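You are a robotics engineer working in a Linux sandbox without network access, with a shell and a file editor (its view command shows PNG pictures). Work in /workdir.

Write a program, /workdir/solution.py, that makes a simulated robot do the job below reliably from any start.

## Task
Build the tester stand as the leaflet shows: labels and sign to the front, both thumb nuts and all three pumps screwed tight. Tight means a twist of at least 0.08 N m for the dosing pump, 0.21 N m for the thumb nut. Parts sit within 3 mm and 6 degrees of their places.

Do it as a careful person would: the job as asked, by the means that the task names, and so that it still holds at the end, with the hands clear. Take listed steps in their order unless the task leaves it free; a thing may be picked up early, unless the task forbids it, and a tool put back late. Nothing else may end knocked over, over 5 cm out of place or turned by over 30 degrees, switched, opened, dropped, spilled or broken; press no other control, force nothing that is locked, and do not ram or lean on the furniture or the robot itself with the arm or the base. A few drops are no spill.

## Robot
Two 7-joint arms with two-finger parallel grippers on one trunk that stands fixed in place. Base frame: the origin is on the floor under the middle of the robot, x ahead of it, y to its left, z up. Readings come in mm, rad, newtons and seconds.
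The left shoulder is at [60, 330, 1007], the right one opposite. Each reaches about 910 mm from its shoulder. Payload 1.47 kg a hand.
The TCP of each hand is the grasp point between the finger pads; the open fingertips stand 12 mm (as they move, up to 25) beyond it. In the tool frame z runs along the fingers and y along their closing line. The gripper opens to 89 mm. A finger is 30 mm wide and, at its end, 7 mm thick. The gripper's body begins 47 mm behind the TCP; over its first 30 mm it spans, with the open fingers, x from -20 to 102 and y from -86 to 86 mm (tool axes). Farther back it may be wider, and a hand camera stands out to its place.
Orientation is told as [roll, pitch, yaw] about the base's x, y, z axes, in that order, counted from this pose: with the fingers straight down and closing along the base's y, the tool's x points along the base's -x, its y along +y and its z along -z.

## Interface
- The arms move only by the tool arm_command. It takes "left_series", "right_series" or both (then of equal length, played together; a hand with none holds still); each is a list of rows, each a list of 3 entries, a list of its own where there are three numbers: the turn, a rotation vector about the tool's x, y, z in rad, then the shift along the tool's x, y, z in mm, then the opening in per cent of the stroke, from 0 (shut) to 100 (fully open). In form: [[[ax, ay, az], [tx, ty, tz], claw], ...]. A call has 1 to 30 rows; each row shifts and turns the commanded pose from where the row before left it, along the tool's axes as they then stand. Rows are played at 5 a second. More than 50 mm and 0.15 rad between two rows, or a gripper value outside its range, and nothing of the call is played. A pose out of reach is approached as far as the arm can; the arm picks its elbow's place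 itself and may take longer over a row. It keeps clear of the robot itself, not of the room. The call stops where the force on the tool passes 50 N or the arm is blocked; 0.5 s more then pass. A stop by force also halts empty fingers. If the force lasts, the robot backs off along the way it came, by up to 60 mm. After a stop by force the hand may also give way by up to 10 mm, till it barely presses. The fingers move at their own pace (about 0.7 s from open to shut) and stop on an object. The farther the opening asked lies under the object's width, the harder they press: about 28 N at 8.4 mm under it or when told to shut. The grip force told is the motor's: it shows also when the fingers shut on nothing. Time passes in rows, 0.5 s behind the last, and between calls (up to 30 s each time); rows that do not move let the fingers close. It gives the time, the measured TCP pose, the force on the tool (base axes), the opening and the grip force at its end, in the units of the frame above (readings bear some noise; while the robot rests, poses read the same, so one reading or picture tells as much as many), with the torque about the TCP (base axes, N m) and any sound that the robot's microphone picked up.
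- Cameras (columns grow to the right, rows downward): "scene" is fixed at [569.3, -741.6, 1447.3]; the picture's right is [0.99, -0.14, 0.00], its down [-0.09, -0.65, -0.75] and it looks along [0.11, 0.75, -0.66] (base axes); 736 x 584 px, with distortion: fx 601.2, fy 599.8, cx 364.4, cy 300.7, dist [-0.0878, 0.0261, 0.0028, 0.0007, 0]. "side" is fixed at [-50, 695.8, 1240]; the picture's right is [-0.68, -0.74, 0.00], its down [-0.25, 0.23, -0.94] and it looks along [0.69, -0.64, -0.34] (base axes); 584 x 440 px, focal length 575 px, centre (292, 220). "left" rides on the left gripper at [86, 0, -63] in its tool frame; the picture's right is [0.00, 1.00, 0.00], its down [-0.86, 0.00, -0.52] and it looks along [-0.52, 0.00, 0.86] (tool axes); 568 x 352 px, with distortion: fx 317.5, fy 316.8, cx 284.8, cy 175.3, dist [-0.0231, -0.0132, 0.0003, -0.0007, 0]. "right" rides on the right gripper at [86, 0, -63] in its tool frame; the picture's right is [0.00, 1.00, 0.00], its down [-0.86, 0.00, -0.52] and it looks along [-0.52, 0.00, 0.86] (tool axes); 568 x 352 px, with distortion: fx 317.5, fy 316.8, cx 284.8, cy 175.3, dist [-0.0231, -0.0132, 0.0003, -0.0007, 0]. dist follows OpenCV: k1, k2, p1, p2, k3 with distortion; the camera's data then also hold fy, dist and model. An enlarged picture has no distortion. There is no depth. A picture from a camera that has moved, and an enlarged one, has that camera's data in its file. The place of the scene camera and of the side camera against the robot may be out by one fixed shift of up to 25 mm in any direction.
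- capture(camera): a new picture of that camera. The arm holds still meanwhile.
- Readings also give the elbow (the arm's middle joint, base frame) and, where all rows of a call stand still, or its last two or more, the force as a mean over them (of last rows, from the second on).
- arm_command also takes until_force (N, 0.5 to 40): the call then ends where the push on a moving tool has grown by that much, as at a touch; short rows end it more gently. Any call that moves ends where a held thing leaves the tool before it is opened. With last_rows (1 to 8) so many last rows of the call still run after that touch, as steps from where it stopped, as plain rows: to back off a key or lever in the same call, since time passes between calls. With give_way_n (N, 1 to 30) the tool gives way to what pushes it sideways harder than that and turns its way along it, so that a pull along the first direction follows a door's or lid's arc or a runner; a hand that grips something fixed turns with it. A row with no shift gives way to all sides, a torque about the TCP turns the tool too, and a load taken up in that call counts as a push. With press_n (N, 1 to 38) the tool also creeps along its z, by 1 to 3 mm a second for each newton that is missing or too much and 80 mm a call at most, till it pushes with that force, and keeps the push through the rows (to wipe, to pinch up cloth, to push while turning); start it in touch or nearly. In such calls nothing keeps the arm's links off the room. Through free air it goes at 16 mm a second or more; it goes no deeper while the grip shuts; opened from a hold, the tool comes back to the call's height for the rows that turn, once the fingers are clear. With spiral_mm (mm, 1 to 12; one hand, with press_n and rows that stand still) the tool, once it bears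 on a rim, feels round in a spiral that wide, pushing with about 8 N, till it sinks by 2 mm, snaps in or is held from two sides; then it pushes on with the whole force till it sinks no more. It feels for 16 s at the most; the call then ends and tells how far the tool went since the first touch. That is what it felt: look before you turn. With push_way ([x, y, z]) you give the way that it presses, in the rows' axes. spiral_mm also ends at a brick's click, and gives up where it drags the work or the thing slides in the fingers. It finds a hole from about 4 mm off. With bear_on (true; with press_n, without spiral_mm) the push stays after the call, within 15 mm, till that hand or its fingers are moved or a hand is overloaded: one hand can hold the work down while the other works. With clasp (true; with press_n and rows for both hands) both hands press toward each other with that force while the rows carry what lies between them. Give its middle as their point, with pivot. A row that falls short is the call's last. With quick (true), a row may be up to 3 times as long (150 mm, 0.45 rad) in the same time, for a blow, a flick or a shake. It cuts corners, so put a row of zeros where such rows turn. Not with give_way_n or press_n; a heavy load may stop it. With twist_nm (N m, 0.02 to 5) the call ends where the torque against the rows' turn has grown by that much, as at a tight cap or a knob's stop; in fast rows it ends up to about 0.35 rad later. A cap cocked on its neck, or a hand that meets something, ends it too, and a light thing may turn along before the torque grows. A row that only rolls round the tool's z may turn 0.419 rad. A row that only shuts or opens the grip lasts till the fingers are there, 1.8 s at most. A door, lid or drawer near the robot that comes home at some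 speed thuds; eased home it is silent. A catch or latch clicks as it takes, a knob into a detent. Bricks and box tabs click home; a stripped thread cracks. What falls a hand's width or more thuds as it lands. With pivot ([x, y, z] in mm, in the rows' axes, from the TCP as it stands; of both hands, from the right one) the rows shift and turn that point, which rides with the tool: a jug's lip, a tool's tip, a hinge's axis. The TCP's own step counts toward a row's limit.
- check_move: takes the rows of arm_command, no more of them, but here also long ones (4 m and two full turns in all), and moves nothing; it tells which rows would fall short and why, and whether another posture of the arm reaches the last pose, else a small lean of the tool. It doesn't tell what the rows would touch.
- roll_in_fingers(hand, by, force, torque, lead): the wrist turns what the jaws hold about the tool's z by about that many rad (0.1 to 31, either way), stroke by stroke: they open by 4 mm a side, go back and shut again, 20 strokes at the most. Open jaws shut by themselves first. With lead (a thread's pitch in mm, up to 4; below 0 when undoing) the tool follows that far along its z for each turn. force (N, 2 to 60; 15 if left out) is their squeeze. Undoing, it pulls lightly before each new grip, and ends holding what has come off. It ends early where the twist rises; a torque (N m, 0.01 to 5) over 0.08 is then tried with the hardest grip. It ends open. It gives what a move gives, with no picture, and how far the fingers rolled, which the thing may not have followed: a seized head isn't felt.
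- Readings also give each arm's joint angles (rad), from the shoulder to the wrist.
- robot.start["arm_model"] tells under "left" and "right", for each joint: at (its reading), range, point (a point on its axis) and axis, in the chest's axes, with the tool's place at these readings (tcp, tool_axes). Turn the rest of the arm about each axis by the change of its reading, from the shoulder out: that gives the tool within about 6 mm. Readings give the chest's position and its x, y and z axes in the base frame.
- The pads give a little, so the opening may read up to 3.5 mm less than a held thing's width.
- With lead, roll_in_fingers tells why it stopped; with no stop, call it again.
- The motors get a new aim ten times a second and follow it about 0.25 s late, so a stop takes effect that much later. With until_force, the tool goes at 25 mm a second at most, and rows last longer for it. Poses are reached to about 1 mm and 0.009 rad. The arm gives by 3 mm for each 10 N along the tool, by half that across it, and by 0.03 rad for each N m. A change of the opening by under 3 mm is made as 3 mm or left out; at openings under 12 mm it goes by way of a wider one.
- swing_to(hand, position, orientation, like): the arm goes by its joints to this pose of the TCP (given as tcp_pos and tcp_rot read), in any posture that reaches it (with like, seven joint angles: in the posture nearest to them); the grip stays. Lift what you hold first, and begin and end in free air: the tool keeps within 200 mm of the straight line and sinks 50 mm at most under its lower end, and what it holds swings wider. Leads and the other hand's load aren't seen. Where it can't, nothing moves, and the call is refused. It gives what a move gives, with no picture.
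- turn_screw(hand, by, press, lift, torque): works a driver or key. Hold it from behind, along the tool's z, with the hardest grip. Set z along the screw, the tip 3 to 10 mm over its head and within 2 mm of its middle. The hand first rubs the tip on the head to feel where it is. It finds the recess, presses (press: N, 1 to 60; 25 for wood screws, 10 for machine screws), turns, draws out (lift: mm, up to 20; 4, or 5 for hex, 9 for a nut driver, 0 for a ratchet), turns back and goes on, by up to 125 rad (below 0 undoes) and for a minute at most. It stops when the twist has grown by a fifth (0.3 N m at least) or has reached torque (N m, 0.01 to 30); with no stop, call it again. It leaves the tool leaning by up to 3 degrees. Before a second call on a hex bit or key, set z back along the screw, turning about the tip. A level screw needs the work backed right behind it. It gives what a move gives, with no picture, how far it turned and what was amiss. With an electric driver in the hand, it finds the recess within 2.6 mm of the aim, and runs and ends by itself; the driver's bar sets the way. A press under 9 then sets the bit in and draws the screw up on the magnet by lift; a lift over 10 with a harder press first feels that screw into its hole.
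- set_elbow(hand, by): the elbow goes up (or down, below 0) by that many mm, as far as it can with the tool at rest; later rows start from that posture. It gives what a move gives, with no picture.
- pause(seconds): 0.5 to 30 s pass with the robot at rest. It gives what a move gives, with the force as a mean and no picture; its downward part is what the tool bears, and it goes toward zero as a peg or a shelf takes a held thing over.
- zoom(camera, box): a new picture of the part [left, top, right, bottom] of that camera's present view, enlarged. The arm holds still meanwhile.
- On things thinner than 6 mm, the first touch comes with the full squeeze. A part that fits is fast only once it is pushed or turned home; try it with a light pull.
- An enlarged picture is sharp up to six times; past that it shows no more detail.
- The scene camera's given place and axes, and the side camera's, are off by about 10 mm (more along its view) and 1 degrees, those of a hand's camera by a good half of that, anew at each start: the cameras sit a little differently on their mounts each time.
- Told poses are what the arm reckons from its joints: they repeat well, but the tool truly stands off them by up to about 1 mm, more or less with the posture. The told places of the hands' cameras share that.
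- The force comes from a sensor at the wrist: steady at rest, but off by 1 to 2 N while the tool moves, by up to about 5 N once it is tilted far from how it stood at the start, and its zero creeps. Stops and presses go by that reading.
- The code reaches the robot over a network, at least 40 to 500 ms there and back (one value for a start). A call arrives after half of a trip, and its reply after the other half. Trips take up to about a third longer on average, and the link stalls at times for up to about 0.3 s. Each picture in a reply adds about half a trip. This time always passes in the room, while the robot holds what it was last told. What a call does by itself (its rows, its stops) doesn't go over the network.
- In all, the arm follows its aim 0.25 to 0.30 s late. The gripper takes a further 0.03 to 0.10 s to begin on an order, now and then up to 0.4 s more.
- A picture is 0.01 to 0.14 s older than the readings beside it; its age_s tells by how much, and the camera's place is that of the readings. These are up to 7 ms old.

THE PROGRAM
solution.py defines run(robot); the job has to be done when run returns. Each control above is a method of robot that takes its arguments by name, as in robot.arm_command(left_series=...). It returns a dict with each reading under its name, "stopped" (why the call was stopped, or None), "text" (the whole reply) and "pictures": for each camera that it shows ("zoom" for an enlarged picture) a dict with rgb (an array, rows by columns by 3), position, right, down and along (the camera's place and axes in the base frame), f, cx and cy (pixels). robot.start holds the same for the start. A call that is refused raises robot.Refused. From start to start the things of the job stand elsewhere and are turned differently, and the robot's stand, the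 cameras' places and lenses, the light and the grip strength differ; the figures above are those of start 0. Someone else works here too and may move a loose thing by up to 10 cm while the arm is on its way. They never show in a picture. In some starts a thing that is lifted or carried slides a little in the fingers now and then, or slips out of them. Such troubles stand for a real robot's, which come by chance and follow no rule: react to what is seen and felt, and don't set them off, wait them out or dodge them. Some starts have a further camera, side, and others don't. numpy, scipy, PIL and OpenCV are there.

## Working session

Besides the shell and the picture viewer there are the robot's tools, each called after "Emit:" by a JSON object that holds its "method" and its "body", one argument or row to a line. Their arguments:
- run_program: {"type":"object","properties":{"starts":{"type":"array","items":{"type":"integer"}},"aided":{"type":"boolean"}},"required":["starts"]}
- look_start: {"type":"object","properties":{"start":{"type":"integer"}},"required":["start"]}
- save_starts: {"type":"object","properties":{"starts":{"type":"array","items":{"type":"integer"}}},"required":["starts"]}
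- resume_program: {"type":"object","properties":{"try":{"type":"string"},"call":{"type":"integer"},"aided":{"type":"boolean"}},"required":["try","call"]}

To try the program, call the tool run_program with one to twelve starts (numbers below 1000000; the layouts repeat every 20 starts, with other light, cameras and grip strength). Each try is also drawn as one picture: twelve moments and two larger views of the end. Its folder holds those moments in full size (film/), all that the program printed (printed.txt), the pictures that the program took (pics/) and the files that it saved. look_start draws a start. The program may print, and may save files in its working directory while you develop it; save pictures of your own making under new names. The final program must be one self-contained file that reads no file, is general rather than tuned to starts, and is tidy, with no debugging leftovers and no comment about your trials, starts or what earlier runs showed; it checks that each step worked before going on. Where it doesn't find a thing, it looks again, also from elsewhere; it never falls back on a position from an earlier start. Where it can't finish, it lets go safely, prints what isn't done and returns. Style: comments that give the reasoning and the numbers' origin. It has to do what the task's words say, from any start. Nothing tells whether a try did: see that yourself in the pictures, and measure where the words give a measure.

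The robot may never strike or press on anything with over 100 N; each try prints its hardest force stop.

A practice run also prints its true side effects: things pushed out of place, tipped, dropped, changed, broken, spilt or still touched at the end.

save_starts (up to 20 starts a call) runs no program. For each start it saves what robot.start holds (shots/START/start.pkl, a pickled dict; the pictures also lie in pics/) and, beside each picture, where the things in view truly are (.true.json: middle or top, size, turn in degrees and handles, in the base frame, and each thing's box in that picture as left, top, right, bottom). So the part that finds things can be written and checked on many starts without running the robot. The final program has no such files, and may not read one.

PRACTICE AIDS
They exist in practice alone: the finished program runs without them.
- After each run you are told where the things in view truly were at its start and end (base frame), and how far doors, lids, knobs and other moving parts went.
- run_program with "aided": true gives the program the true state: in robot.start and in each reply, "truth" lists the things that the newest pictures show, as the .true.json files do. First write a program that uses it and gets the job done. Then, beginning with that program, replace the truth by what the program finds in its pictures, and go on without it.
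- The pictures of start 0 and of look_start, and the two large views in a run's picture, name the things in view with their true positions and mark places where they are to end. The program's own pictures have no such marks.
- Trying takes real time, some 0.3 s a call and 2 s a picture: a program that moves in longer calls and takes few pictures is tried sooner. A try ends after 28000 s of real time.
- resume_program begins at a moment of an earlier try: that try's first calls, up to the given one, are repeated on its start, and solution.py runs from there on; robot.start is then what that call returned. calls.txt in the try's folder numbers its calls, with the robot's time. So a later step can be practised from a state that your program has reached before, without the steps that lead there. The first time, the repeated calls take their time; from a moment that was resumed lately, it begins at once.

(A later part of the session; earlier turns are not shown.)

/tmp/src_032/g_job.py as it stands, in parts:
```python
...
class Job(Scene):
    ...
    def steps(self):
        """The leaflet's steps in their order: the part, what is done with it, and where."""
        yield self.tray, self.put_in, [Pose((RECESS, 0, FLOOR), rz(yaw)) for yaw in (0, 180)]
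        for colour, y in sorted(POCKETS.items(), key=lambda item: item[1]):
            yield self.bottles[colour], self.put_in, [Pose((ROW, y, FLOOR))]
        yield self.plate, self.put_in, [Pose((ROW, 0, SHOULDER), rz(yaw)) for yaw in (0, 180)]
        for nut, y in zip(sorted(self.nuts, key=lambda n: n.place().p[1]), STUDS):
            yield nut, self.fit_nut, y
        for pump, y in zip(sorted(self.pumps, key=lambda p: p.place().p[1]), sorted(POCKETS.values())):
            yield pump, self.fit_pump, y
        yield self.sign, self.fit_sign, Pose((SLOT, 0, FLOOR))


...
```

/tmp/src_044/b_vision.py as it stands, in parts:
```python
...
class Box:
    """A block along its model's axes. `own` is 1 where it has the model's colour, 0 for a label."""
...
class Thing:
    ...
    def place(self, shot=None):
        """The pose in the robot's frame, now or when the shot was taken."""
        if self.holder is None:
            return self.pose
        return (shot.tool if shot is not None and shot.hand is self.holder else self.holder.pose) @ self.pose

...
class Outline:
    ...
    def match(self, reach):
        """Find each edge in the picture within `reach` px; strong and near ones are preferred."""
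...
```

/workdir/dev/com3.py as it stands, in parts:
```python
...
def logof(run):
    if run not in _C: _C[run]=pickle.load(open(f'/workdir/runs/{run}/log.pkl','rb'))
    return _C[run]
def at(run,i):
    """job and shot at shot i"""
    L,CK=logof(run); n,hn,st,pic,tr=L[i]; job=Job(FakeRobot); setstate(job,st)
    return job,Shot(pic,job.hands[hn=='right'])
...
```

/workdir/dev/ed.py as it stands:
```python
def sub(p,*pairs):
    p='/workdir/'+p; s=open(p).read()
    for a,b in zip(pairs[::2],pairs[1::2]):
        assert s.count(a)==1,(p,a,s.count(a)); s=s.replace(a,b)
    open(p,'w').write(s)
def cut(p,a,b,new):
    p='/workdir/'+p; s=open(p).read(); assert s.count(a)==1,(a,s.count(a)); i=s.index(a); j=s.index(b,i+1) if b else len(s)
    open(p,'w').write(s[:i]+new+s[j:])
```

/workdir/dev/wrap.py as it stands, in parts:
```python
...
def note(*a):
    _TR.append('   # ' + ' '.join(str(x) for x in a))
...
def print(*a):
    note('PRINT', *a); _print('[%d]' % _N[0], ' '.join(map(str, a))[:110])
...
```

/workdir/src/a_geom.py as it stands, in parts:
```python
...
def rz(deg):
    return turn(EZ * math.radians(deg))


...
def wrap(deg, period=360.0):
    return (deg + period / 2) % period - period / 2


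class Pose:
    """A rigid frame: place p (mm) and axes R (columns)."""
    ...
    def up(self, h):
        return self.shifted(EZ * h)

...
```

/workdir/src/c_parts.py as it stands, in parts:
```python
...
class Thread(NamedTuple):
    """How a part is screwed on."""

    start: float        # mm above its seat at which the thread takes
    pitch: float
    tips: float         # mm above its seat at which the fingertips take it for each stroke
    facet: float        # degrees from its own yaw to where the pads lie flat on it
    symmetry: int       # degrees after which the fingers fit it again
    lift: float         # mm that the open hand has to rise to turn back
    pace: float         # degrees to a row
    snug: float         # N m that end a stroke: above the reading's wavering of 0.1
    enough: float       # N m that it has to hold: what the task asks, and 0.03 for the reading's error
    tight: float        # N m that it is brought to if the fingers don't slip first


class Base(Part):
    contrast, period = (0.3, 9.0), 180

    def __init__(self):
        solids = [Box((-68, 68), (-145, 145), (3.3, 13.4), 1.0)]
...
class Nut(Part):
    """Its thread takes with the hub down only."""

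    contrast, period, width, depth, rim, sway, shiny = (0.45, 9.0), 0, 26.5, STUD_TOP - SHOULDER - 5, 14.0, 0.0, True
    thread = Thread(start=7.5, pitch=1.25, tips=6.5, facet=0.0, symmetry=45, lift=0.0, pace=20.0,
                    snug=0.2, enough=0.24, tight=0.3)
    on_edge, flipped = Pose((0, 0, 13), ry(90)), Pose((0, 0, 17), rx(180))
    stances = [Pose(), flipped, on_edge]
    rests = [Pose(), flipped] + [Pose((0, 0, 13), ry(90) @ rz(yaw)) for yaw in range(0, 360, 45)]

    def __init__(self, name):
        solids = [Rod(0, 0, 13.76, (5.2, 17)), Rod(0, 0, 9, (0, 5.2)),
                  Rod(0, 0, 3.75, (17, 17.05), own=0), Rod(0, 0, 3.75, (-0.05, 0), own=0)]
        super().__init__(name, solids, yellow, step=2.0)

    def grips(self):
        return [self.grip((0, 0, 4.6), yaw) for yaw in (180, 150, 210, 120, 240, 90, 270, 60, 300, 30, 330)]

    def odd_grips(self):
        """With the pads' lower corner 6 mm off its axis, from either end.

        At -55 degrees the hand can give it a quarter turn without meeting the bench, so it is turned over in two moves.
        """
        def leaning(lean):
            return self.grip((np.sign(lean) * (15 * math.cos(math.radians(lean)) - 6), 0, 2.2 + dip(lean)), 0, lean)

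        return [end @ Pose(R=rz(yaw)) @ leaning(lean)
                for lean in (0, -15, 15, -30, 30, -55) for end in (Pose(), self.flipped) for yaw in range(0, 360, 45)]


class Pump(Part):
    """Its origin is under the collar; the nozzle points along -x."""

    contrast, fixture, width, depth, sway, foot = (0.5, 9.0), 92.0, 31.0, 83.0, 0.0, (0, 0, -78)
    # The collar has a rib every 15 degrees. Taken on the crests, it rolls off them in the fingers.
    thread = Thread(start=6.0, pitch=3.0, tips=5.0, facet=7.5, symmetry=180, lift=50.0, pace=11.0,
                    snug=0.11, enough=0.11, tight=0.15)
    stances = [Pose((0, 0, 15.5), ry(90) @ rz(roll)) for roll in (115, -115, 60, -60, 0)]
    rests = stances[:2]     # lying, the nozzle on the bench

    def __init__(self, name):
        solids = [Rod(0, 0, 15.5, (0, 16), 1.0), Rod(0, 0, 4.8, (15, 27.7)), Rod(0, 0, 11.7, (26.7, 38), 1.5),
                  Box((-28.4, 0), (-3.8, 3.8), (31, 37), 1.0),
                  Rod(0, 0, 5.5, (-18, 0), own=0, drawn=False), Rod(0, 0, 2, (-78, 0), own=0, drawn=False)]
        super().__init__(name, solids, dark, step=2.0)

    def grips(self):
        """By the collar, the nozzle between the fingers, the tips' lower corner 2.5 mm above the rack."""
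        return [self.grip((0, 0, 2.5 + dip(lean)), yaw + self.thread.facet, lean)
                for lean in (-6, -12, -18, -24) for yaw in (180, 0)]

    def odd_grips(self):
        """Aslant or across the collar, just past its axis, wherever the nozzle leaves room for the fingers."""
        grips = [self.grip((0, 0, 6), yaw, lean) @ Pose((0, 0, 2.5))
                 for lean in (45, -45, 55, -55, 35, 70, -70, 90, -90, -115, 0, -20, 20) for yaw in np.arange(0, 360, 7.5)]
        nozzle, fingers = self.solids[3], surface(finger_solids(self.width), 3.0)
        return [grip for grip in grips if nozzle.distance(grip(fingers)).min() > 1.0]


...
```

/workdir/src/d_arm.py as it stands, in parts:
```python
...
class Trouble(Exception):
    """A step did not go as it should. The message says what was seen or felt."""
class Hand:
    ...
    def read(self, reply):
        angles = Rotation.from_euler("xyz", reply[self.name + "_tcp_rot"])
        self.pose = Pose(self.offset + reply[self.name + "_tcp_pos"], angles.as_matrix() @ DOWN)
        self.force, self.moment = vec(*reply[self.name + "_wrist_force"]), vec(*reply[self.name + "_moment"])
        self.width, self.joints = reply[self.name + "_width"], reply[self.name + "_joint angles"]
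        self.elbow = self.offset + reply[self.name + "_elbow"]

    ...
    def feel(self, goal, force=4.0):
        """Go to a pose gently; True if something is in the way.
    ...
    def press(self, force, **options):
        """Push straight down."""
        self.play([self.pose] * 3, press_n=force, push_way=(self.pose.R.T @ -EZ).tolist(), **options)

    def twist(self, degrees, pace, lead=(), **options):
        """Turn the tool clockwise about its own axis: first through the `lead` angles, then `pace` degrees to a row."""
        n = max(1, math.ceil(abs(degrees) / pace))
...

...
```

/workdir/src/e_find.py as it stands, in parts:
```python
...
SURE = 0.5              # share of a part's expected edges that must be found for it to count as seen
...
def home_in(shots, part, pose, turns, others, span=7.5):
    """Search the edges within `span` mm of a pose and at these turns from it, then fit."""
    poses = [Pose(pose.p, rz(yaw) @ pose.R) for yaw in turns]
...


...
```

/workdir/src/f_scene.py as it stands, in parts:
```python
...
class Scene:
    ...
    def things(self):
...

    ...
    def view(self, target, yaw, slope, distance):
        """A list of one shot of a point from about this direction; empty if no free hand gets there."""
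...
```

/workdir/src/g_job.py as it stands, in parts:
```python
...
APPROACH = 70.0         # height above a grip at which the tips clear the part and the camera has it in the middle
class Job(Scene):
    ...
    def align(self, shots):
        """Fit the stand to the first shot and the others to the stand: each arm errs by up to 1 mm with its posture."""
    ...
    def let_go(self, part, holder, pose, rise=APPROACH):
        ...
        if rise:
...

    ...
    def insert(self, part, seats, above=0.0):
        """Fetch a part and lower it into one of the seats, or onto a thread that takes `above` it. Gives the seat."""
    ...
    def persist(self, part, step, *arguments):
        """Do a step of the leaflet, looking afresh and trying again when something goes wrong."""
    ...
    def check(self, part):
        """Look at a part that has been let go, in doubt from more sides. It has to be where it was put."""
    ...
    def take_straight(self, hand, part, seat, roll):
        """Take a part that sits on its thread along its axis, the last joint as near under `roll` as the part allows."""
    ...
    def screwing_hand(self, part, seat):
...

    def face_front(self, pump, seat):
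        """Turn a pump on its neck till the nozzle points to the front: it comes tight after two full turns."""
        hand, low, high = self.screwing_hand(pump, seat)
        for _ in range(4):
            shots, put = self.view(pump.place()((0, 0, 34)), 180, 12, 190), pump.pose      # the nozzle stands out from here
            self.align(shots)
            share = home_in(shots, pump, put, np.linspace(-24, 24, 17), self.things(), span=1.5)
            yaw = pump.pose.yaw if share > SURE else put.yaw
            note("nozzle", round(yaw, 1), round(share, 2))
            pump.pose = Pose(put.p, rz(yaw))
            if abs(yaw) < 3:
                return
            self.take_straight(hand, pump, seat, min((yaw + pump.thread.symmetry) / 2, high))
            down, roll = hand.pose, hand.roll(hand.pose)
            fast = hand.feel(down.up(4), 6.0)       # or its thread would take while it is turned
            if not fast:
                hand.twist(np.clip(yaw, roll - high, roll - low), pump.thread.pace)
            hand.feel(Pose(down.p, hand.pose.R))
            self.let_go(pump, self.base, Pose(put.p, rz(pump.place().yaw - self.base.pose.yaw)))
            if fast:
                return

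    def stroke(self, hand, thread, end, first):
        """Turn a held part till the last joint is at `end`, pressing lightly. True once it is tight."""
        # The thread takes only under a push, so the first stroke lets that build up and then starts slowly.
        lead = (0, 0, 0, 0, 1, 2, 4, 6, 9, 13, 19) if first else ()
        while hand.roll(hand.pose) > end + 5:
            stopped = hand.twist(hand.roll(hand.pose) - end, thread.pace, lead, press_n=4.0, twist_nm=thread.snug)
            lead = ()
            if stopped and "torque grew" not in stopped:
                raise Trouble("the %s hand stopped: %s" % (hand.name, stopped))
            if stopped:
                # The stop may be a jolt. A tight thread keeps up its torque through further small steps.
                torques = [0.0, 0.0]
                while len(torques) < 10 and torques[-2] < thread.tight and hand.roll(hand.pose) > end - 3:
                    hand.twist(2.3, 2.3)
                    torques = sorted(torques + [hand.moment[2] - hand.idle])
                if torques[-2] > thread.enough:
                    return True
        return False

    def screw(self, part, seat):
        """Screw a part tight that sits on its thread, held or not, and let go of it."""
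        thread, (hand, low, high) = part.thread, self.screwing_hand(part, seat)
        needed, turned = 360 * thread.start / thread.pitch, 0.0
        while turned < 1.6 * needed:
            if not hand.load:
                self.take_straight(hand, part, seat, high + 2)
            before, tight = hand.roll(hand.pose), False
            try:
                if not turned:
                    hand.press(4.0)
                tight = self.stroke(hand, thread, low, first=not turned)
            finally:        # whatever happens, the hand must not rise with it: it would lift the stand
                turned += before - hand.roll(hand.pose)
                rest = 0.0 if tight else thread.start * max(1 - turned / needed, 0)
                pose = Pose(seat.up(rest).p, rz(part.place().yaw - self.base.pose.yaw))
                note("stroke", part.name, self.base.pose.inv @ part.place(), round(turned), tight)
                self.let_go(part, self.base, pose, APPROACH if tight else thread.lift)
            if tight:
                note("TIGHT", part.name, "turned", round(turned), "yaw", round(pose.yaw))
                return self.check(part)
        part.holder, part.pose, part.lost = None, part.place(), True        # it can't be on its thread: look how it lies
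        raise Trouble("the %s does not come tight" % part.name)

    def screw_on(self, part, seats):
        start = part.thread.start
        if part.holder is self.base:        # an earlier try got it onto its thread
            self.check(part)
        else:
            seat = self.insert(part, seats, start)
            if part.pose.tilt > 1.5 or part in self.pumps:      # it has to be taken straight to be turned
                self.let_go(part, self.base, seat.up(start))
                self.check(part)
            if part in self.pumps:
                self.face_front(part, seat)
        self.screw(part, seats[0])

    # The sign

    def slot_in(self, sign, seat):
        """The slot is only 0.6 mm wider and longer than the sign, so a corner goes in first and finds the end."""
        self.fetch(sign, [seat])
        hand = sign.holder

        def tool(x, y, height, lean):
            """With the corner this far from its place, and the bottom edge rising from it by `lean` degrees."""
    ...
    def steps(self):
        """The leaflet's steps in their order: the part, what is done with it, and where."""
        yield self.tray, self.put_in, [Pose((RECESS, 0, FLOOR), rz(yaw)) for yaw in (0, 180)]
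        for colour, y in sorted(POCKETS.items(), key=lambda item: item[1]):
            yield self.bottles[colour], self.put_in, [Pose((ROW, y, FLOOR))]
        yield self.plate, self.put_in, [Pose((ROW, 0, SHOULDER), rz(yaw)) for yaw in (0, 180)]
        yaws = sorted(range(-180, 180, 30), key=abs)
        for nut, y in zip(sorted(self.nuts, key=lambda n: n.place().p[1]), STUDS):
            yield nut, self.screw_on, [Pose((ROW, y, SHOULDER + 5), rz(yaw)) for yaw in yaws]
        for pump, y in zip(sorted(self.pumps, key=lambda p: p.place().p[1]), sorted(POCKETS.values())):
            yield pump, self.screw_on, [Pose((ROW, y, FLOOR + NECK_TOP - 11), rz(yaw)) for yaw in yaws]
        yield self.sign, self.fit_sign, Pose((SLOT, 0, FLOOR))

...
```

Emit:
{"method": "resume_program", "body": {
  "try": "046_start72",
  "call": 258,
  "aided": true
}}

```text
start 72: the program ran to its end; ended at 1158 s after 286 calls; force stops 0; side effects: none; picture: runs/047_start72/film.png
truly, at the start (base frame, mm): tester bottle middle [564.0, 304.0, 792.0], turned -64.0 degrees; tester bottle middle [574.0, 433.0, 792.0], turned -112.0 degrees; tester bottle middle [596.0, 191.0, 792.0], turned -102.0 degrees; locking plate middle [685.0, 330.0, 758.0], turned -90.0 degrees; drip tray middle [681.0, -312.0, 749.0], turned -92.0 degrees; tester sign middle [770.0, 290.0, 841.0], turned -90.0 degrees; dosing pump middle [748.0, -230.0, 812.0], turned -90.0 degrees; dosing pump middle [748.0, -300.0, 812.0], turned -90.0 degrees; dosing pump middle [748.0, -370.0, 812.0], turned -90.0 degrees; thumb nut middle [565.0, -232.0, 748.0], turned -117.0 degrees; thumb nut middle [524.0, -281.0, 748.0], turned -88.0 degrees; tester stand base middle [700.0, 0.0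, 801.0], turned -90.0 degrees
truly, at the end (base frame, mm): tester bottle middle [710.0, 72.0, 806.0], turned -92.0 degrees; tester bottle middle [710.0, 0.0, 806.0], turned -91.0 degrees; tester bottle middle [710.0, -72.0, 806.0], turned -92.0 degrees; locking plate middle [710.0, -1.0, 839.0], turned -90.0 degrees; drip tray middle [659.0, -1.0, 763.0], turned -90.0 degrees; tester sign middle [772.0, 290.0, 841.0], turned -90.0 degrees; dosing pump middle [703.0, 72.0, 827.0], turned -95.0 degrees; dosing pump middle [703.0, 0.0, 827.0], turned -92.0 degrees; dosing pump middle [703.0, -72.0, 827.0], turned -92.0 degrees; thumb nut middle [710.0, 126.0, 850.0], turned -137.0 degrees; thumb nut middle [710.0, -126.0, 850.0], turned -120.0 degrees; tester stand base middle [700.0, 0.0, 801.0], turned -90.0 degrees; leaflet middle [974.0, -125.0, 873.0], turned -88.0 degrees
calls 286 shots 59 wall 741
```

```bash
cd /workdir && grep -E "VIEW|TIGHT|stroke dos" runs/047_start72/trace.txt | cut -c1-110 | tr '\n' ';' | sed 's/   # //g' | cut -c1-2500; cat > /tmp/n.py <<'E'
exec(open('dev/com3.py').read())
import re
run='047_start72'
L,CK=logof(run)
for l in open(f'runs/{run}/trace.txt'):
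    m=re.match(r'\s+# VIEW (\S+) (\S+) (\d+)',l)
    if not m: continue
    i=int(m[3]); j,s=at(run,i); tr=L[i][4]; tr=tr['things'] if isinstance(tr,dict) else tr
    p=sorted([p for p in j.pumps if p.holder is j.base],key=lambda p:p.pose.p[1])[-1]
    t=min([t for t in tr if 'pump' in t['name']],key=lambda t:abs(t['centre'][1]-p.place().p[1]))
    j.align([s]); put=p.pose; t0=time.time()
    sh=home_in([s],p,put,np.arange(-180,180,4),j.things(),span=1.5)
    print(i,m[1],m[2],s.hand.name[0],'y',put.p[1],'true',round(wrap(t['yaw']+90),1),'model',round(put.yaw),'seen %.1f err %.1f share %.2f'%(p.place().yaw,wrap(p.place().yaw-t['yaw']-90),sh),'%.1fs'%(time.time()-t0))
E
python3 /tmp/n.py
```

```text
VIEW 75 45 3;VIEW -75 45 4;VIEW 90 30 None;VIEW 180 12 5;stroke dosing pump (9.7, -72.2, 109.5; yaw 28.8, tilt 0.2) 331 False;VIEW 75 45 7;VIEW -75 45 8;VIEW 90 30 None;VIEW 180 12 9;stroke dosing pump (10.5, -70.9, 108.7; yaw -151.2, tilt 0.4) 511 False;VIEW 75 45 11;VIEW -75 45 12;VIEW 90 30 None;VIEW 180 12 13;stroke dosing pump (10.5, -71.0, 106.9; yaw 29.0, tilt 0.2) 691 False;stroke dosing pump (10.0, -71.6, 106.5; yaw -5.8, tilt 0.4) 726 True;TIGHT dosing pump turned 726 yaw -6;VIEW 75 45 16;VIEW -75 45 17;VIEW 90 30 None;VIEW 180 12 18;VIEW 75 45 22;VIEW -75 45 23;VIEW 90 30 None;VIEW 180 12 24;stroke dosing pump (9.4, -0.8, 111.3; yaw 159.7, tilt 6.7) 200 False;VIEW 75 45 26;VIEW -75 45 27;VIEW 90 30 None;VIEW 180 12 28;stroke dosing pump (9.4, -0.7, 109.8; yaw -19.6, tilt 7.2) 379 False;VIEW 75 45 30;VIEW -75 45 31;VIEW 90 30 None;VIEW 180 12 32;stroke dosing pump (9.8, -0.6, 108.3; yaw 160.1, tilt 6.6) 560 False;stroke dosing pump (8.4, -1.1, 106.8; yaw 0.2, tilt 6.3) 720 True;TIGHT dosing pump turned 720 yaw 0;VIEW 75 45 36;VIEW -75 45 37;VIEW 90 30 None;VIEW 180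 12 38;VIEW 75 45 43;VIEW -75 45 44;VIEW 90 30 None;VIEW 180 12 45;stroke dosing pump (10.5, 71.0, 111.3; yaw 165.2, tilt 0.3) 195 False;VIEW 75 45 47;VIEW -75 45 48;VIEW 90 30 None;VIEW 180 12 49;stroke dosing pump (9.9, 71.5, 109.6; yaw -15.1, tilt 0.2) 375 False;VIEW 75 45 51;VIEW -75 45 52;VIEW 90 30 None;VIEW 180 12 53;stroke dosing pump (9.7, 71.8, 108.7; yaw 165.4, tilt 0.3) 555 False;stroke dosing pump (10.5, 70.3, 107.1; yaw -2.2, tilt 0.2) 722 True;TIGHT dosing pump turned 722 yaw -2;VIEW 75 45 56;VIEW -75 45 57;VIEW 90 30 None;VIEW 180 12 58;
3 75 45 r y -72.0 true -1.0 model 0 seen -2.3 err -1.3 share 0.94 0.5s
4 -75 45 l y -72.0 true -1.0 model 0 seen 1.6 err 2.6 share 0.91 0.5s
5 180 12 l y -72.0 true -1.0 model 0 seen -22.6 err -21.6 share 0.70 0.5s
7 75 45 r y -72.0 true 28.0 model 29 seen 27.3 err -0.7 share 0.97 0.5s
8 -75 45 l y -72.0 true 28.0 model 29 seen 31.3 err 3.3 share 0.90 0.5s
9 180 12 l y -72.0 true 28.0 model 29 seen 27.7 err -0.3 share 0.69 0.5s
11 75 45 r y -72.0 true -152.0 model -151 seen -151.4 err 0.6 share 0.98 0.5s
12 -75 45 l y -72.0 true -152.0 model -151 seen -155.3 err -3.3 share 0.94 0.5s
13 180 12 l y -72.0 true -152.0 model -151 seen -151.5 err 0.5 share 0.82 0.5s
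16 75 45 r y -72.0 true -2.0 model -6 seen -4.9 err -2.9 share 0.90 0.5s
17 -75 45 l y -72.0 true -2.0 model -6 seen -0.4 err 1.6 share 0.92 0.5s
18 180 12 l y -72.0 true -2.0 model -6 seen -23.6 err -21.6 share 0.71 0.5s
22 75 45 r y 0.0 true 0.0 model 0 seen -2.3 err -2.3 share 0.84 0.5s
23 -75 45 l y 0.0 true 0.0 model 0 seen 2.5 err 2.5 share 0.77 0.5s
24 180 12 l y 0.0 true 0.0 model 0 seen 23.3 err 23.3 share 0.74 0.5s
26 75 45 r y 0.0 true 157.0 model 160 seen 159.1 err 2.1 share 0.87 0.5s
27 -75 45 l y 0.0 true 157.0 model 160 seen 154.9 err -2.1 share 0.79 0.5s
28 180 12 l y 0.0 true 157.0 model 160 seen 156.8 err -0.2 share 0.82 0.5s
30 75 45 r y 0.0 true -24.0 model -20 seen -26.6 err -2.6 share 0.83 0.5s
31 -75 45 l y 0.0 true -24.0 model -20 seen -21.8 err 2.2 share 0.84 0.5s
32 180 12 l y 0.0 true -24.0 model -20 seen 156.5 err -179.5 share 0.78 0.5s
36 75 45 r y 0.0 true -2.0 model 0 seen -5.0 err -3.0 share 0.87 0.5s
37 -75 45 l y 0.0 true -2.0 model 0 seen 0.1 err 2.1 share 0.97 0.5s
38 180 12 l y 0.0 true -2.0 model 0 seen -22.4 err -20.4 share 0.75 0.5s
43 75 45 r y 72.0 true -4.0 model 0 seen -5.8 err -1.8 share 0.99 0.5s
44 -75 45 l y 72.0 true -4.0 model 0 seen -1.4 err 2.6 share 0.81 0.6s
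45 180 12 l y 72.0 true -4.0 model 0 seen -26.5 err -22.5 share 0.67 0.5s
47 75 45 r y 72.0 true 162.0 model 165 seen 163.6 err 1.6 share 0.99 0.5s
48 -75 45 l y 72.0 true 162.0 model 165 seen 160.0 err -2.0 share 0.79 0.6s
49 180 12 l y 72.0 true 162.0 model 165 seen 160.9 err -1.1 share 0.86 0.5s
51 75 45 r y 72.0 true -19.0 model -15 seen -20.5 err -1.5 share 0.96 0.5s
52 -75 45 l y 72.0 true -19.0 model -15 seen -16.5 err 2.5 share 0.77 0.6s
53 180 12 l y 72.0 true -19.0 model -15 seen -159.8 err -140.8 share 0.81 0.5s
56 75 45 r y 72.0 true -5.0 model -2 seen -8.4 err -3.4 share 0.81 0.5s
57 -75 45 l y 72.0 true -5.0 model -2 seen -3.0 err 2.0 share 0.93 0.6s
58 180 12 l y 72.0 true -5.0 model -2 seen -25.0 err -20.0 share 0.73 0.5s
```

```bash
cd /workdir && cat > /tmp/n.py <<'E'
exec(open('dev/com3.py').read())
import re
run='047_start72'
L,CK=logof(run)
V=[]
for l in open(f'runs/{run}/trace.txt'):
    m=re.match(r'\s+# VIEW (\S+) (45) (\d+)',l)
    if not m: continue
    i=int(m[3]); j,s=at(run,i); tr=L[i][4]; tr=tr['things'] if isinstance(tr,dict) else tr
    p=sorted([p for p in j.pumps if p.holder is j.base],key=lambda p:p.pose.p[1])[-1]
    t=min([t for t in tr if 'pump' in t['name']],key=lambda t:abs(t['centre'][1]-p.place().p[1]))
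    j.align([s]); V.append((j,s,p,p.pose,wrap(t['yaw']+90),int(m[1])))
for zs in ((31,37),(31.5,37.5),(32,38),(31,38),(32,37),(32.5,38.5),(30,36)):
    E=[];S=[]
    for j,s,p,put,ty,v in V:
        p.solids[3]=Box((-28.4,0),(-3.8,3.8),zs,1.0)
        S.append(home_in([s],p,put,wrap(ty-put.yaw)+np.arange(-20,20,4),j.things(),span=1.5)); E.append(wrap(p.place().yaw-ty)*np.sign(v)*np.sign(math.cos(math.radians(ty))))
    print(zs,'bias %.2f sd %.2f share %.2f'%(np.mean(E),np.std(E),np.mean(S)))
E
python3 /tmp/n.py
```

```text
(31, 37) bias -2.31 sd 0.92 share 0.88
(31.5, 37.5) bias -0.92 sd 0.66 share 0.89
(32, 38) bias 0.20 sd 0.73 share 0.89
(31, 38) bias -0.92 sd 0.94 share 0.89
(32, 37) bias -1.04 sd 0.67 share 0.89
(32.5, 38.5) bias 1.30 sd 0.90 share 0.89
(30, 36) bias -4.53 sd 0.91 share 0.86
```

```bash
cd /workdir && python3 - <<'E'
exec(open('/workdir/dev/ed.py').read())
sub('src/c_parts.py','Box((-28.4, 0), (-3.8, 3.8), (31, 37), 1.0)','Box((-28.4, 0), (-3.8, 3.8), (32, 38), 1.0)',
'''    pace: float         # degrees to a row
''','''    pace: float         # degrees to a row
    span: float         # degrees to a stroke at most
''',
'''    tight: float        # N m that it is brought to if the fingers don't slip first
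''','''    tight: float        # N m that it is brought to if the fingers don't slip first

    @property
    def length(self):
        """Degrees from where it takes to where it is tight."""
        return 360 * self.start / self.pitch
''',
'lift=0.0, pace=20.0,','lift=0.0, pace=20.0, span=360.0,',
'lift=50.0, pace=11.0,','lift=50.0, pace=11.0, span=200.0,')
cut('src/g_job.py','    def face_front(self, pump, seat):','    def stroke(','''    def nozzle(self, pump):
        """Measure the yaw of a pump on its bottle. From the side, the nozzle is seen against the plate, not the black tray."""
        put = pump.pose
        for side in sorted((1, -1), key=lambda s: s * put.p[1]):
            shots = self.view(pump.place()((0, 0, 34)), 75 * side, 45, 180)
            if shots:
                self.align(shots)
                share = home_in(shots, pump, put, np.arange(-180, 180, 4), self.things(), span=1.5)
                yaw, pump.pose = pump.pose.yaw, put
                note("nozzle", round(yaw, 1), round(share, 2))
                if share > SURE:
                    pump.pose = Pose(put.p, rz(yaw))
                    return yaw
        raise Trouble("the nozzle of the %s can't be made out" % pump.name)

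    def leave_on_thread(self, part, seat, height, rise):
        self.let_go(part, self.base, Pose(seat.up(height).p, rz(part.place().yaw - self.base.pose.yaw)), rise)

    def face_front(self, pump, seat):
        """Turn a loose pump on its neck till the nozzle points to the front: it comes tight after two full turns."""
        thread, (hand, low, high) = pump.thread, self.screwing_hand(pump, seat)
        for _ in range(4):
            yaw = self.nozzle(pump) - 1.5       # tightening takes it that much farther
            if abs(yaw) < 3:
                return
            self.take_straight(hand, pump, seat, min((yaw + thread.symmetry) / 2, high))
            down, roll = hand.pose, hand.roll(hand.pose)
            fast = hand.feel(down.up(4), 6.0)       # lifted, or its thread would take while it is turned
            if not fast:
                hand.twist(np.clip(yaw, roll - high, roll - low), thread.pace)
            hand.feel(Pose(down.p, hand.pose.R))
            self.leave_on_thread(pump, seat, thread.start, APPROACH)
            if fast:
                return

    def unscrew(self, pump, seat):
        """Undo a pump till its thread is free and its nozzle points to the front."""
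        thread, (hand, low, high) = pump.thread, self.screwing_hand(pump, seat)
        left = thread.length + 5 + (-5 - pump.pose.yaw) % 360
        while left > 1:
            self.take_straight(hand, pump, seat, low + thread.symmetry)
            stroke = min(left, thread.span, high - hand.roll(hand.pose))
            hand.twist(-stroke, thread.pace, press_n=2.0)       # the light push makes the hand follow it up
            left -= stroke
            self.leave_on_thread(pump, seat, thread.start * max(1 - left / thread.length, 0), thread.lift)

''')
cut('src/g_job.py','    def screw(self, part, seat):','    # The sign','''    def screw(self, part, seat):
        """Screw a part tight that sits on its thread, held or not, and let go of it."""
        thread, (hand, low, high) = part.thread, self.screwing_hand(part, seat)
        turned = 0.0
        while turned < 1.6 * thread.length:
            if not hand.load:
                self.take_straight(hand, part, seat, high + 2)
            before, tight = hand.roll(hand.pose), False
            try:
                if not turned:
                    hand.press(4.0)
                tight = self.stroke(hand, thread, max(low, before - thread.span), first=not turned)
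            finally:        # whatever happens, the hand must not rise with it: it would lift the stand
                turned += before - hand.roll(hand.pose)
                rest = 0.0 if tight else thread.start * max(1 - turned / thread.length, 0)
                note("stroke", part.name, self.base.pose.inv @ part.place(), round(turned), tight)
                self.leave_on_thread(part, seat, rest, APPROACH if tight else thread.lift)
            if tight:
                note("TIGHT", part.name, "turned", round(turned), "yaw", round(part.pose.yaw))
                return self.check(part)
        part.holder, part.pose, part.lost = None, part.place(), True        # it can't be on its thread: look how it lies
        raise Trouble("the %s does not come tight" % part.name)

    def fit_nut(self, nut, seats):
        if nut.holder is not self.base:     # else an earlier try got it onto its thread
            seat = self.insert(nut, seats, nut.thread.start)
            if nut.pose.tilt > 1.5:         # it has to be taken straight to be turned
                self.let_go(nut, self.base, seat.up(nut.thread.start))
        if nut.holder is self.base:
            self.check(nut)
        self.screw(nut, seats[0])

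    def fit_pump(self, pump, seats):
        if pump.holder is not self.base:
            seat = self.insert(pump, seats, pump.thread.start)
            self.let_go(pump, self.base, seat.up(pump.thread.start))
        self.check(pump)
        for tries_left in (2, 1, 0):
            self.face_front(pump, seats[0])
            self.screw(pump, seats[0])
            if abs(self.nozzle(pump)) < 5.5:        # the task's 6 degrees, less the measure's error
                return
            if tries_left:      # its thread took late
                self.unscrew(pump, seats[0])
        print("A pump is tight, but its nozzle points %.0f degrees off the front." % abs(pump.pose.yaw))

''')
sub('src/g_job.py','yield nut, self.screw_on','yield nut, self.fit_nut','yield pump, self.screw_on','yield pump, self.fit_pump')
E
cat > dev/x6.py <<'E'
def experiment(job):
    # make the first face_front of each pump leave it off by some angle, to exercise unscrew
    ff=Job.face_front; seen={}
    def face(self,pump,seat):
        if pump not in seen:
            seen[pump]=off=(-14,25,-40)[len(seen)]
            nz=Job.nozzle
            Job.nozzle=lambda s,p: nz(s,p)-off
            try: ff(self,pump,seat)
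            finally: Job.nozzle=nz
        else: ff(self,pump,seat)
    Job.face_front=face
    for part,step,where in list(job.steps())[7:10]:
        job.persist(part,step,where)
E
python3 dev/res.py 046_start72 7 dev/x6.py
```

```text
2000 solution.py
resume 046_start72 call 258 [26, 46, 63, 84, 102, 119, 180, 258, 367, 476, 587, 647]
```

Emit:
{"method": "resume_program", "body": {
  "try": "046_start72",
  "call": 258
}}

```text
start 72: the program ran to its end; ended at 1845 s after 599 calls; force stops 0; side effects: none; picture: runs/048_start72/film.png
truly, at the start (base frame, mm): tester bottle middle [564.0, 304.0, 792.0], turned -64.0 degrees; tester bottle middle [574.0, 433.0, 792.0], turned -112.0 degrees; tester bottle middle [596.0, 191.0, 792.0], turned -102.0 degrees; locking plate middle [685.0, 330.0, 758.0], turned -90.0 degrees; drip tray middle [681.0, -312.0, 749.0], turned -92.0 degrees; tester sign middle [770.0, 290.0, 841.0], turned -90.0 degrees; dosing pump middle [748.0, -230.0, 812.0], turned -90.0 degrees; dosing pump middle [748.0, -300.0, 812.0], turned -90.0 degrees; dosing pump middle [748.0, -370.0, 812.0], turned -90.0 degrees; thumb nut middle [565.0, -232.0, 748.0], turned -117.0 degrees; thumb nut middle [524.0, -281.0, 748.0], turned -88.0 degrees; tester stand base middle [700.0, 0.0, 801.0], turned -90.0 degrees
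truly, at the end (base frame, mm): tester bottle middle [710.0, 72.0, 806.0], turned -92.0 degrees; tester bottle middle [710.0, 0.0, 806.0], turned -91.0 degrees; tester bottle middle [710.0, -72.0, 806.0], turned -92.0 degrees; locking plate middle [710.0, -1.0, 839.0], turned -90.0 degrees; drip tray middle [659.0, -1.0, 763.0], turned -90.0 degrees; tester sign middle [772.0, 290.0, 841.0], turned -90.0 degrees; dosing pump middle [704.0, 74.0, 827.0], turned -107.0 degrees; dosing pump middle [703.0, 0.0, 827.0], turned -92.0 degrees; dosing pump middle [703.0, -72.0, 827.0], turned -91.0 degrees; thumb nut middle [710.0, 126.0, 850.0], turned -137.0 degrees; thumb nut middle [710.0, -126.0, 850.0], turned -119.0 degrees; tester stand base middle [700.0, 0.0, 801.0], turned -90.0 degrees; leaflet middle [974.0, -125.0, 873.0], turned -88.0 degrees
[88] trouble: the dosing pump does not look as it should in the fingers
[599] A pump is tight, but its nozzle points 18 degrees off the front.
calls 599 shots 69 wall 1737
```

```bash
cd /workdir && grep -E "STEP|nozzle|stroke dosing|TIGHT dosing|PRINT|short dosing|sight|refine dosing.*tilt [1-9]" runs/048_start72/trace.txt | cut -c1-140 | sed 's/   # //'
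```

```text
==== STEP dosing pump call 1
sight ('dosing pump', (-0.1, -0.1, 26.9; yaw -172.5, tilt 6.0)) None cpu 0.2 
short dosing pump -0.4
nozzle 1.1 0.96
stroke dosing pump (11.7, -71.4, 110.7; yaw 160.9, tilt 0.3) 200 False
stroke dosing pump (10.6, -71.6, 109.3; yaw -39.6, tilt 0.1) 401 False
stroke dosing pump (10.5, -72.2, 107.3; yaw 120.2, tilt 0.1) 601 False
stroke dosing pump (9.8, -72.7, 106.9; yaw -3.8, tilt 0.5) 725 True
TIGHT dosing pump turned 725 yaw -4
nozzle -1.4 0.9
==== STEP dosing pump call 76
PRINT trouble: the dosing pump does not look as it should in the fingers
sight ('dosing pump', (-0.2, -0.1, 28.5; yaw -172.5, tilt 5.4)) None cpu 0.9 
short dosing pump 0.0
nozzle -4.0 0.83
nozzle 26.6 0.82
stroke dosing pump (10.8, -0.3, 112.8; yaw -146.3, tilt 7.2) 173 False
stroke dosing pump (10.6, -0.8, 109.6; yaw 34.1, tilt 7.0) 353 False
stroke dosing pump (11.2, 0.8, 108.6; yaw -145.7, tilt 6.4) 532 False
stroke dosing pump (11.1, -0.9, 106.7; yaw 29.9, tilt 6.8) 717 True
TIGHT dosing pump turned 717 yaw 30
nozzle 25.0 0.85
nozzle -3.2 0.83
nozzle 0.2 0.84
stroke dosing pump (10.6, -2.2, 110.4; yaw 160.4, tilt 7.4) 200 False
stroke dosing pump (10.5, -3.6, 109.8; yaw -39.4, tilt 7.3) 400 False
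stroke dosing pump (10.3, -2.2, 107.3; yaw 120.6, tilt 6.5) 600 False
stroke dosing pump (11.3, -0.2, 106.1; yaw -5.5, tilt 6.4) 726 True
TIGHT dosing pump turned 726 yaw -5
nozzle -14.0 0.9
nozzle -9.7 0.85
nozzle 0.6 0.84
stroke dosing pump (10.2, -2.6, 111.3; yaw 160.6, tilt 7.4) 200 False
stroke dosing pump (11.0, -3.1, 109.0; yaw -39.7, tilt 6.6) 401 False
stroke dosing pump (9.6, -1.9, 106.6; yaw 120.2, tilt 6.0) 601 False
stroke dosing pump (10.9, -0.7, 106.4; yaw 2.8, tilt 5.7) 718 True
TIGHT dosing pump turned 718 yaw 3
nozzle -2.5 0.89
==== STEP dosing pump call 362
sight ('dosing pump', (-0.5, 0.0, 29.6; yaw -172.7, tilt 12.0)) None cpu 0.3 
short dosing pump 0.4
nozzle 0.3 0.8
nozzle -39.6 0.79
stroke dosing pump (11.5, 71.8, 111.9; yaw 165.7, tilt 0.1) 155 False
stroke dosing pump (9.7, 72.4, 110.1; yaw -14.6, tilt 0.5) 335 False
stroke dosing pump (10.6, 72.7, 108.7; yaw 166.1, tilt 0.2) 514 False
stroke dosing pump (10.1, 72.0, 107.6; yaw -13.8, tilt 0.3) 694 False
stroke dosing pump (10.1, 71.1, 107.3; yaw -41.7, tilt 0.1) 722 True
TIGHT dosing pump turned 722 yaw -42
nozzle -41.1 0.88
nozzle 0.2 0.76
stroke dosing pump (11.0, 71.1, 111.4; yaw 166.0, tilt 0.3) 194 False
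stroke dosing pump (11.0, 71.3, 109.9; yaw -14.4, tilt 0.8) 375 False
stroke dosing pump (10.2, 72.4, 108.9; yaw 165.8, tilt 0.4) 554 False
stroke dosing pump (10.5, 72.2, 106.8; yaw -18.9, tilt 0.3) 739 True
TIGHT dosing pump turned 739 yaw -19
nozzle -17.9 0.89
nozzle 0.8 0.8
stroke dosing pump (11.4, 71.0, 111.4; yaw 165.8, tilt 0.5) 195 False
stroke dosing pump (10.3, 71.0, 110.1; yaw -14.3, tilt 0.3) 375 False
stroke dosing pump (10.4, 72.3, 108.9; yaw 165.8, tilt 0.6) 555 False
stroke dosing pump (11.1, 71.8, 107.0; yaw -19.5, tilt 0.2) 740 True
TIGHT dosing pump turned 740 yaw -19
nozzle -17.5 0.91
PRINT A pump is tight, but its nozzle points 18 degrees off the front.
```

```bash
cd /workdir && awk '/nozzle/{print} /n=3 \{.press_n.: 4.0\}/{print p2; print p1; print; c=2; next} c>0{print; c--} /TIGHT/{print} {p2=p1; p1=$0}' runs/048_start72/trace.txt | sed 's/ q\[[^]]*\]//; s/arm_ //; s/   # //' | cut -c1-165
```

```text
nozzle 1.1 0.96
38 t=603.6 r n=13 {'until_force': 4.0} (709.1, -71.5, 878.0; yaw 8.8, tilt 0.2) F[0.2 0.4 0.3] M[-0.06  0.03  0.01] w=42.8
39 t=604.6 r n=1  (709.1, -71.5, 877.9; yaw 8.8, tilt 0.2) F[-0.1  0.   0.2] M[-0.03  0.02  0.01] w=30.5
40 t=605.8 r n=3 {'press_n': 4.0} (709.3, -71.5, 877.8; yaw 8.8, tilt 0.2) F[-1.6 -0.6  5.2] M[-0.05  0.12  0.02] w=30.5
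41 t=612.5 r n=30 {'press_n': 4.0, 'twist_nm': 0.11} (709.9, -71.4, 875.7; yaw 168.6, tilt 0.1) F[ 0.9 -0.1  3.6] M[-0.08  0.12  0.02] w=30.5
stroke dosing pump (11.7, -71.4, 110.7; yaw 160.9, tilt 0.3) 200 False
TIGHT dosing pump turned 725 yaw -4
nozzle -1.4 0.9
nozzle -4.0 0.83
nozzle 26.6 0.82
121 t=789.9 r n=12 {'until_force': 4.0} (707.4, -1.1, 878.1; yaw -145.6, tilt 3.5) F[-0.1  0.4 -0.5] M[-0.06 -0.01  0.01] w=42.8
122 t=791.2 r n=1  (707.7, -1.2, 879.5; yaw -145.6, tilt 3.5) F[-0.5 -0.4  1.7] M[-0.01  0.01  0.01] w=30.5
123 t=792.4 r n=3 {'press_n': 4.0} (707.8, -1.4, 879.5; yaw -145.6, tilt 3.6) F[-0.7 -0.6  4. ] M[0.   0.04 0.02] w=30.5
124 t=798.4 r n=27 {'press_n': 4.0, 'twist_nm': 0.11} (708.7, -1.0, 877.9; yaw 41.5, tilt 3.7) F[1.3 0.4 3.3] M[-0.09 -0.06  0.02] w=30.8
stroke dosing pump (10.8, -0.3, 112.8; yaw -146.3, tilt 7.2) 173 False
TIGHT dosing pump turned 717 yaw 30
nozzle 25.0 0.85
nozzle -3.2 0.83
nozzle 0.2 0.84
230 t=1043.5 r n=13 {'until_force': 4.0} (708.1, -1.1, 878.4; yaw 7.9, tilt 3.9) F[-0.5  0.  -0.6] M[ 0.   -0.07  0.01] w=42.3
231 t=1044.5 r n=1  (708.0, -1.1, 878.0; yaw 7.8, tilt 3.5) F[-0.4  0.2 -0.5] M[-0.02 -0.03  0.01] w=30.5
232 t=1045.7 r n=3 {'press_n': 4.0} (708.9, -1.1, 878.4; yaw 7.7, tilt 3.6) F[-2.  -0.5  5.3] M[-0.08 -0.06  0.  ] w=30.5
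233 t=1052.8 r n=30 {'press_n': 4.0, 'twist_nm': 0.11} (709.0, -2.6, 875.8; yaw 167.9, tilt 3.5) F[-0.4 -1.7  4.2] M[-0.37  0.04  0.03] w=30.5
stroke dosing pump (10.6, -2.2, 110.4; yaw 160.4, tilt 7.4) 200 False
TIGHT dosing pump turned 726 yaw -5
nozzle -14.0 0.9
nozzle -9.7 0.85
nozzle 0.6 0.84
321 t=1253.9 r n=13 {'until_force': 4.0} (708.0, -0.5, 878.7; yaw 8.0, tilt 3.8) F[-0.5  0.6 -0.2] M[-0.09 -0.08  0.01] w=42.8
322 t=1254.9 r n=1  (708.0, -0.4, 879.0; yaw 8.0, tilt 3.8) F[-0.5  0.6  0.1] M[-0.07 -0.06  0.01] w=30.8
323 t=1256.1 r n=3 {'press_n': 4.0} (708.0, -0.4, 878.9; yaw 8.0, tilt 3.9) F[-1.5  0.6  4.3] M[-0.15  0.01  0.02] w=30.8
324 t=1262.8 r n=30 {'press_n': 4.0, 'twist_nm': 0.11} (708.5, -2.7, 877.0; yaw 167.8, tilt 3.6) F[ 2.5 -0.5  4.6] M[-0.4   0.06  0.03] w=30.5
stroke dosing pump (10.2, -2.6, 111.3; yaw 160.6, tilt 7.4) 200 False
TIGHT dosing pump turned 718 yaw 3
nozzle -2.5 0.89
nozzle 0.3 0.8
nozzle -39.6 0.79
400 t=1439.0 l n=13 {'until_force': 4.0} (710.5, 72.7, 877.0; yaw 148.2, tilt 0.2) F[ 0.5  0.  -0.2] M[-0.01  0.06  0.  ] w=43.1
401 t=1440.2 l n=1  (710.4, 72.6, 876.9; yaw 148.2, tilt 0.2) F[ 0.3 -0.1  0. ] M[-0.03  0.06  0.  ] w=30.8
402 t=1441.4 l n=3 {'press_n': 4.0} (710.5, 72.3, 876.8; yaw 148.2, tilt 0.2) F[-0.4  0.3  4.9] M[0.07 0.17 0.02] w=30.8
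403 t=1447.2 l n=26 {'press_n': 4.0, 'twist_nm': 0.11} (710.3, 72.5, 875.9; yaw -6.5, tilt 0.2) F[-2.1  0.9  3.1] M[0.06 0.12 0.02] w=30.8
stroke dosing pump (11.5, 71.8, 111.9; yaw 165.7, tilt 0.1) 155 False
TIGHT dosing pump turned 722 yaw -42
nozzle -41.1 0.88
nozzle 0.2 0.76
485 t=1614.5 l n=13 {'until_force': 4.0} (709.5, 72.3, 876.3; yaw -172.2, tilt 0.2) F[ 0.3 -0.2  0. ] M[0.   0.03 0.01] w=43.1
486 t=1615.8 l n=1  (709.5, 72.4, 876.3; yaw -172.2, tilt 0.2) F[ 0.4 -0.1  0.2] M[0.   0.05 0.  ] w=30.8
487 t=1617.0 l n=3 {'press_n': 4.0} (709.7, 72.3, 876.3; yaw -172.2, tilt 0.2) F[-0.4  0.2  3.9] M[0.03 0.12 0.01] w=30.8
488 t=1623.4 l n=29 {'press_n': 4.0, 'twist_nm': 0.11} (710.0, 71.9, 874.7; yaw -6.4, tilt 0.2) F[ 1.7 -0.1  3. ] M[-0.06  0.06  0.02] w=30.8
stroke dosing pump (11.0, 71.1, 111.4; yaw 166.0, tilt 0.3) 194 False
TIGHT dosing pump turned 739 yaw -19
nozzle -17.9 0.89
nozzle 0.8 0.8
563 t=1772.0 l n=13 {'until_force': 4.0} (709.5, 72.5, 877.5; yaw -171.5, tilt 0.3) F[ 0.1  0.2 -0.1] M[-0.03  0.01  0.01] w=43.1
564 t=1773.1 l n=1  (709.4, 72.4, 877.4; yaw -171.5, tilt 0.2) F[-0.1 -0.1 -0.2] M[-0.01  0.01  0.01] w=30.8
565 t=1774.3 l n=3 {'press_n': 4.0} (709.6, 72.3, 877.4; yaw -171.5, tilt 0.2) F[-1.7  0.4  4.6] M[0.06 0.06 0.01] w=30.8
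566 t=1780.8 l n=29 {'press_n': 4.0, 'twist_nm': 0.11} (710.1, 72.1, 875.9; yaw -6.5, tilt 0.3) F[ 0.8 -1.   4.3] M[0.08 0.05 0.02] w=30.8
stroke dosing pump (11.4, 71.0, 111.4; yaw 165.8, tilt 0.5) 195 False
TIGHT dosing pump turned 740 yaw -19
nozzle -17.5 0.91
PRINT A pump is tight, but its nozzle points 18 degrees off the front.
```

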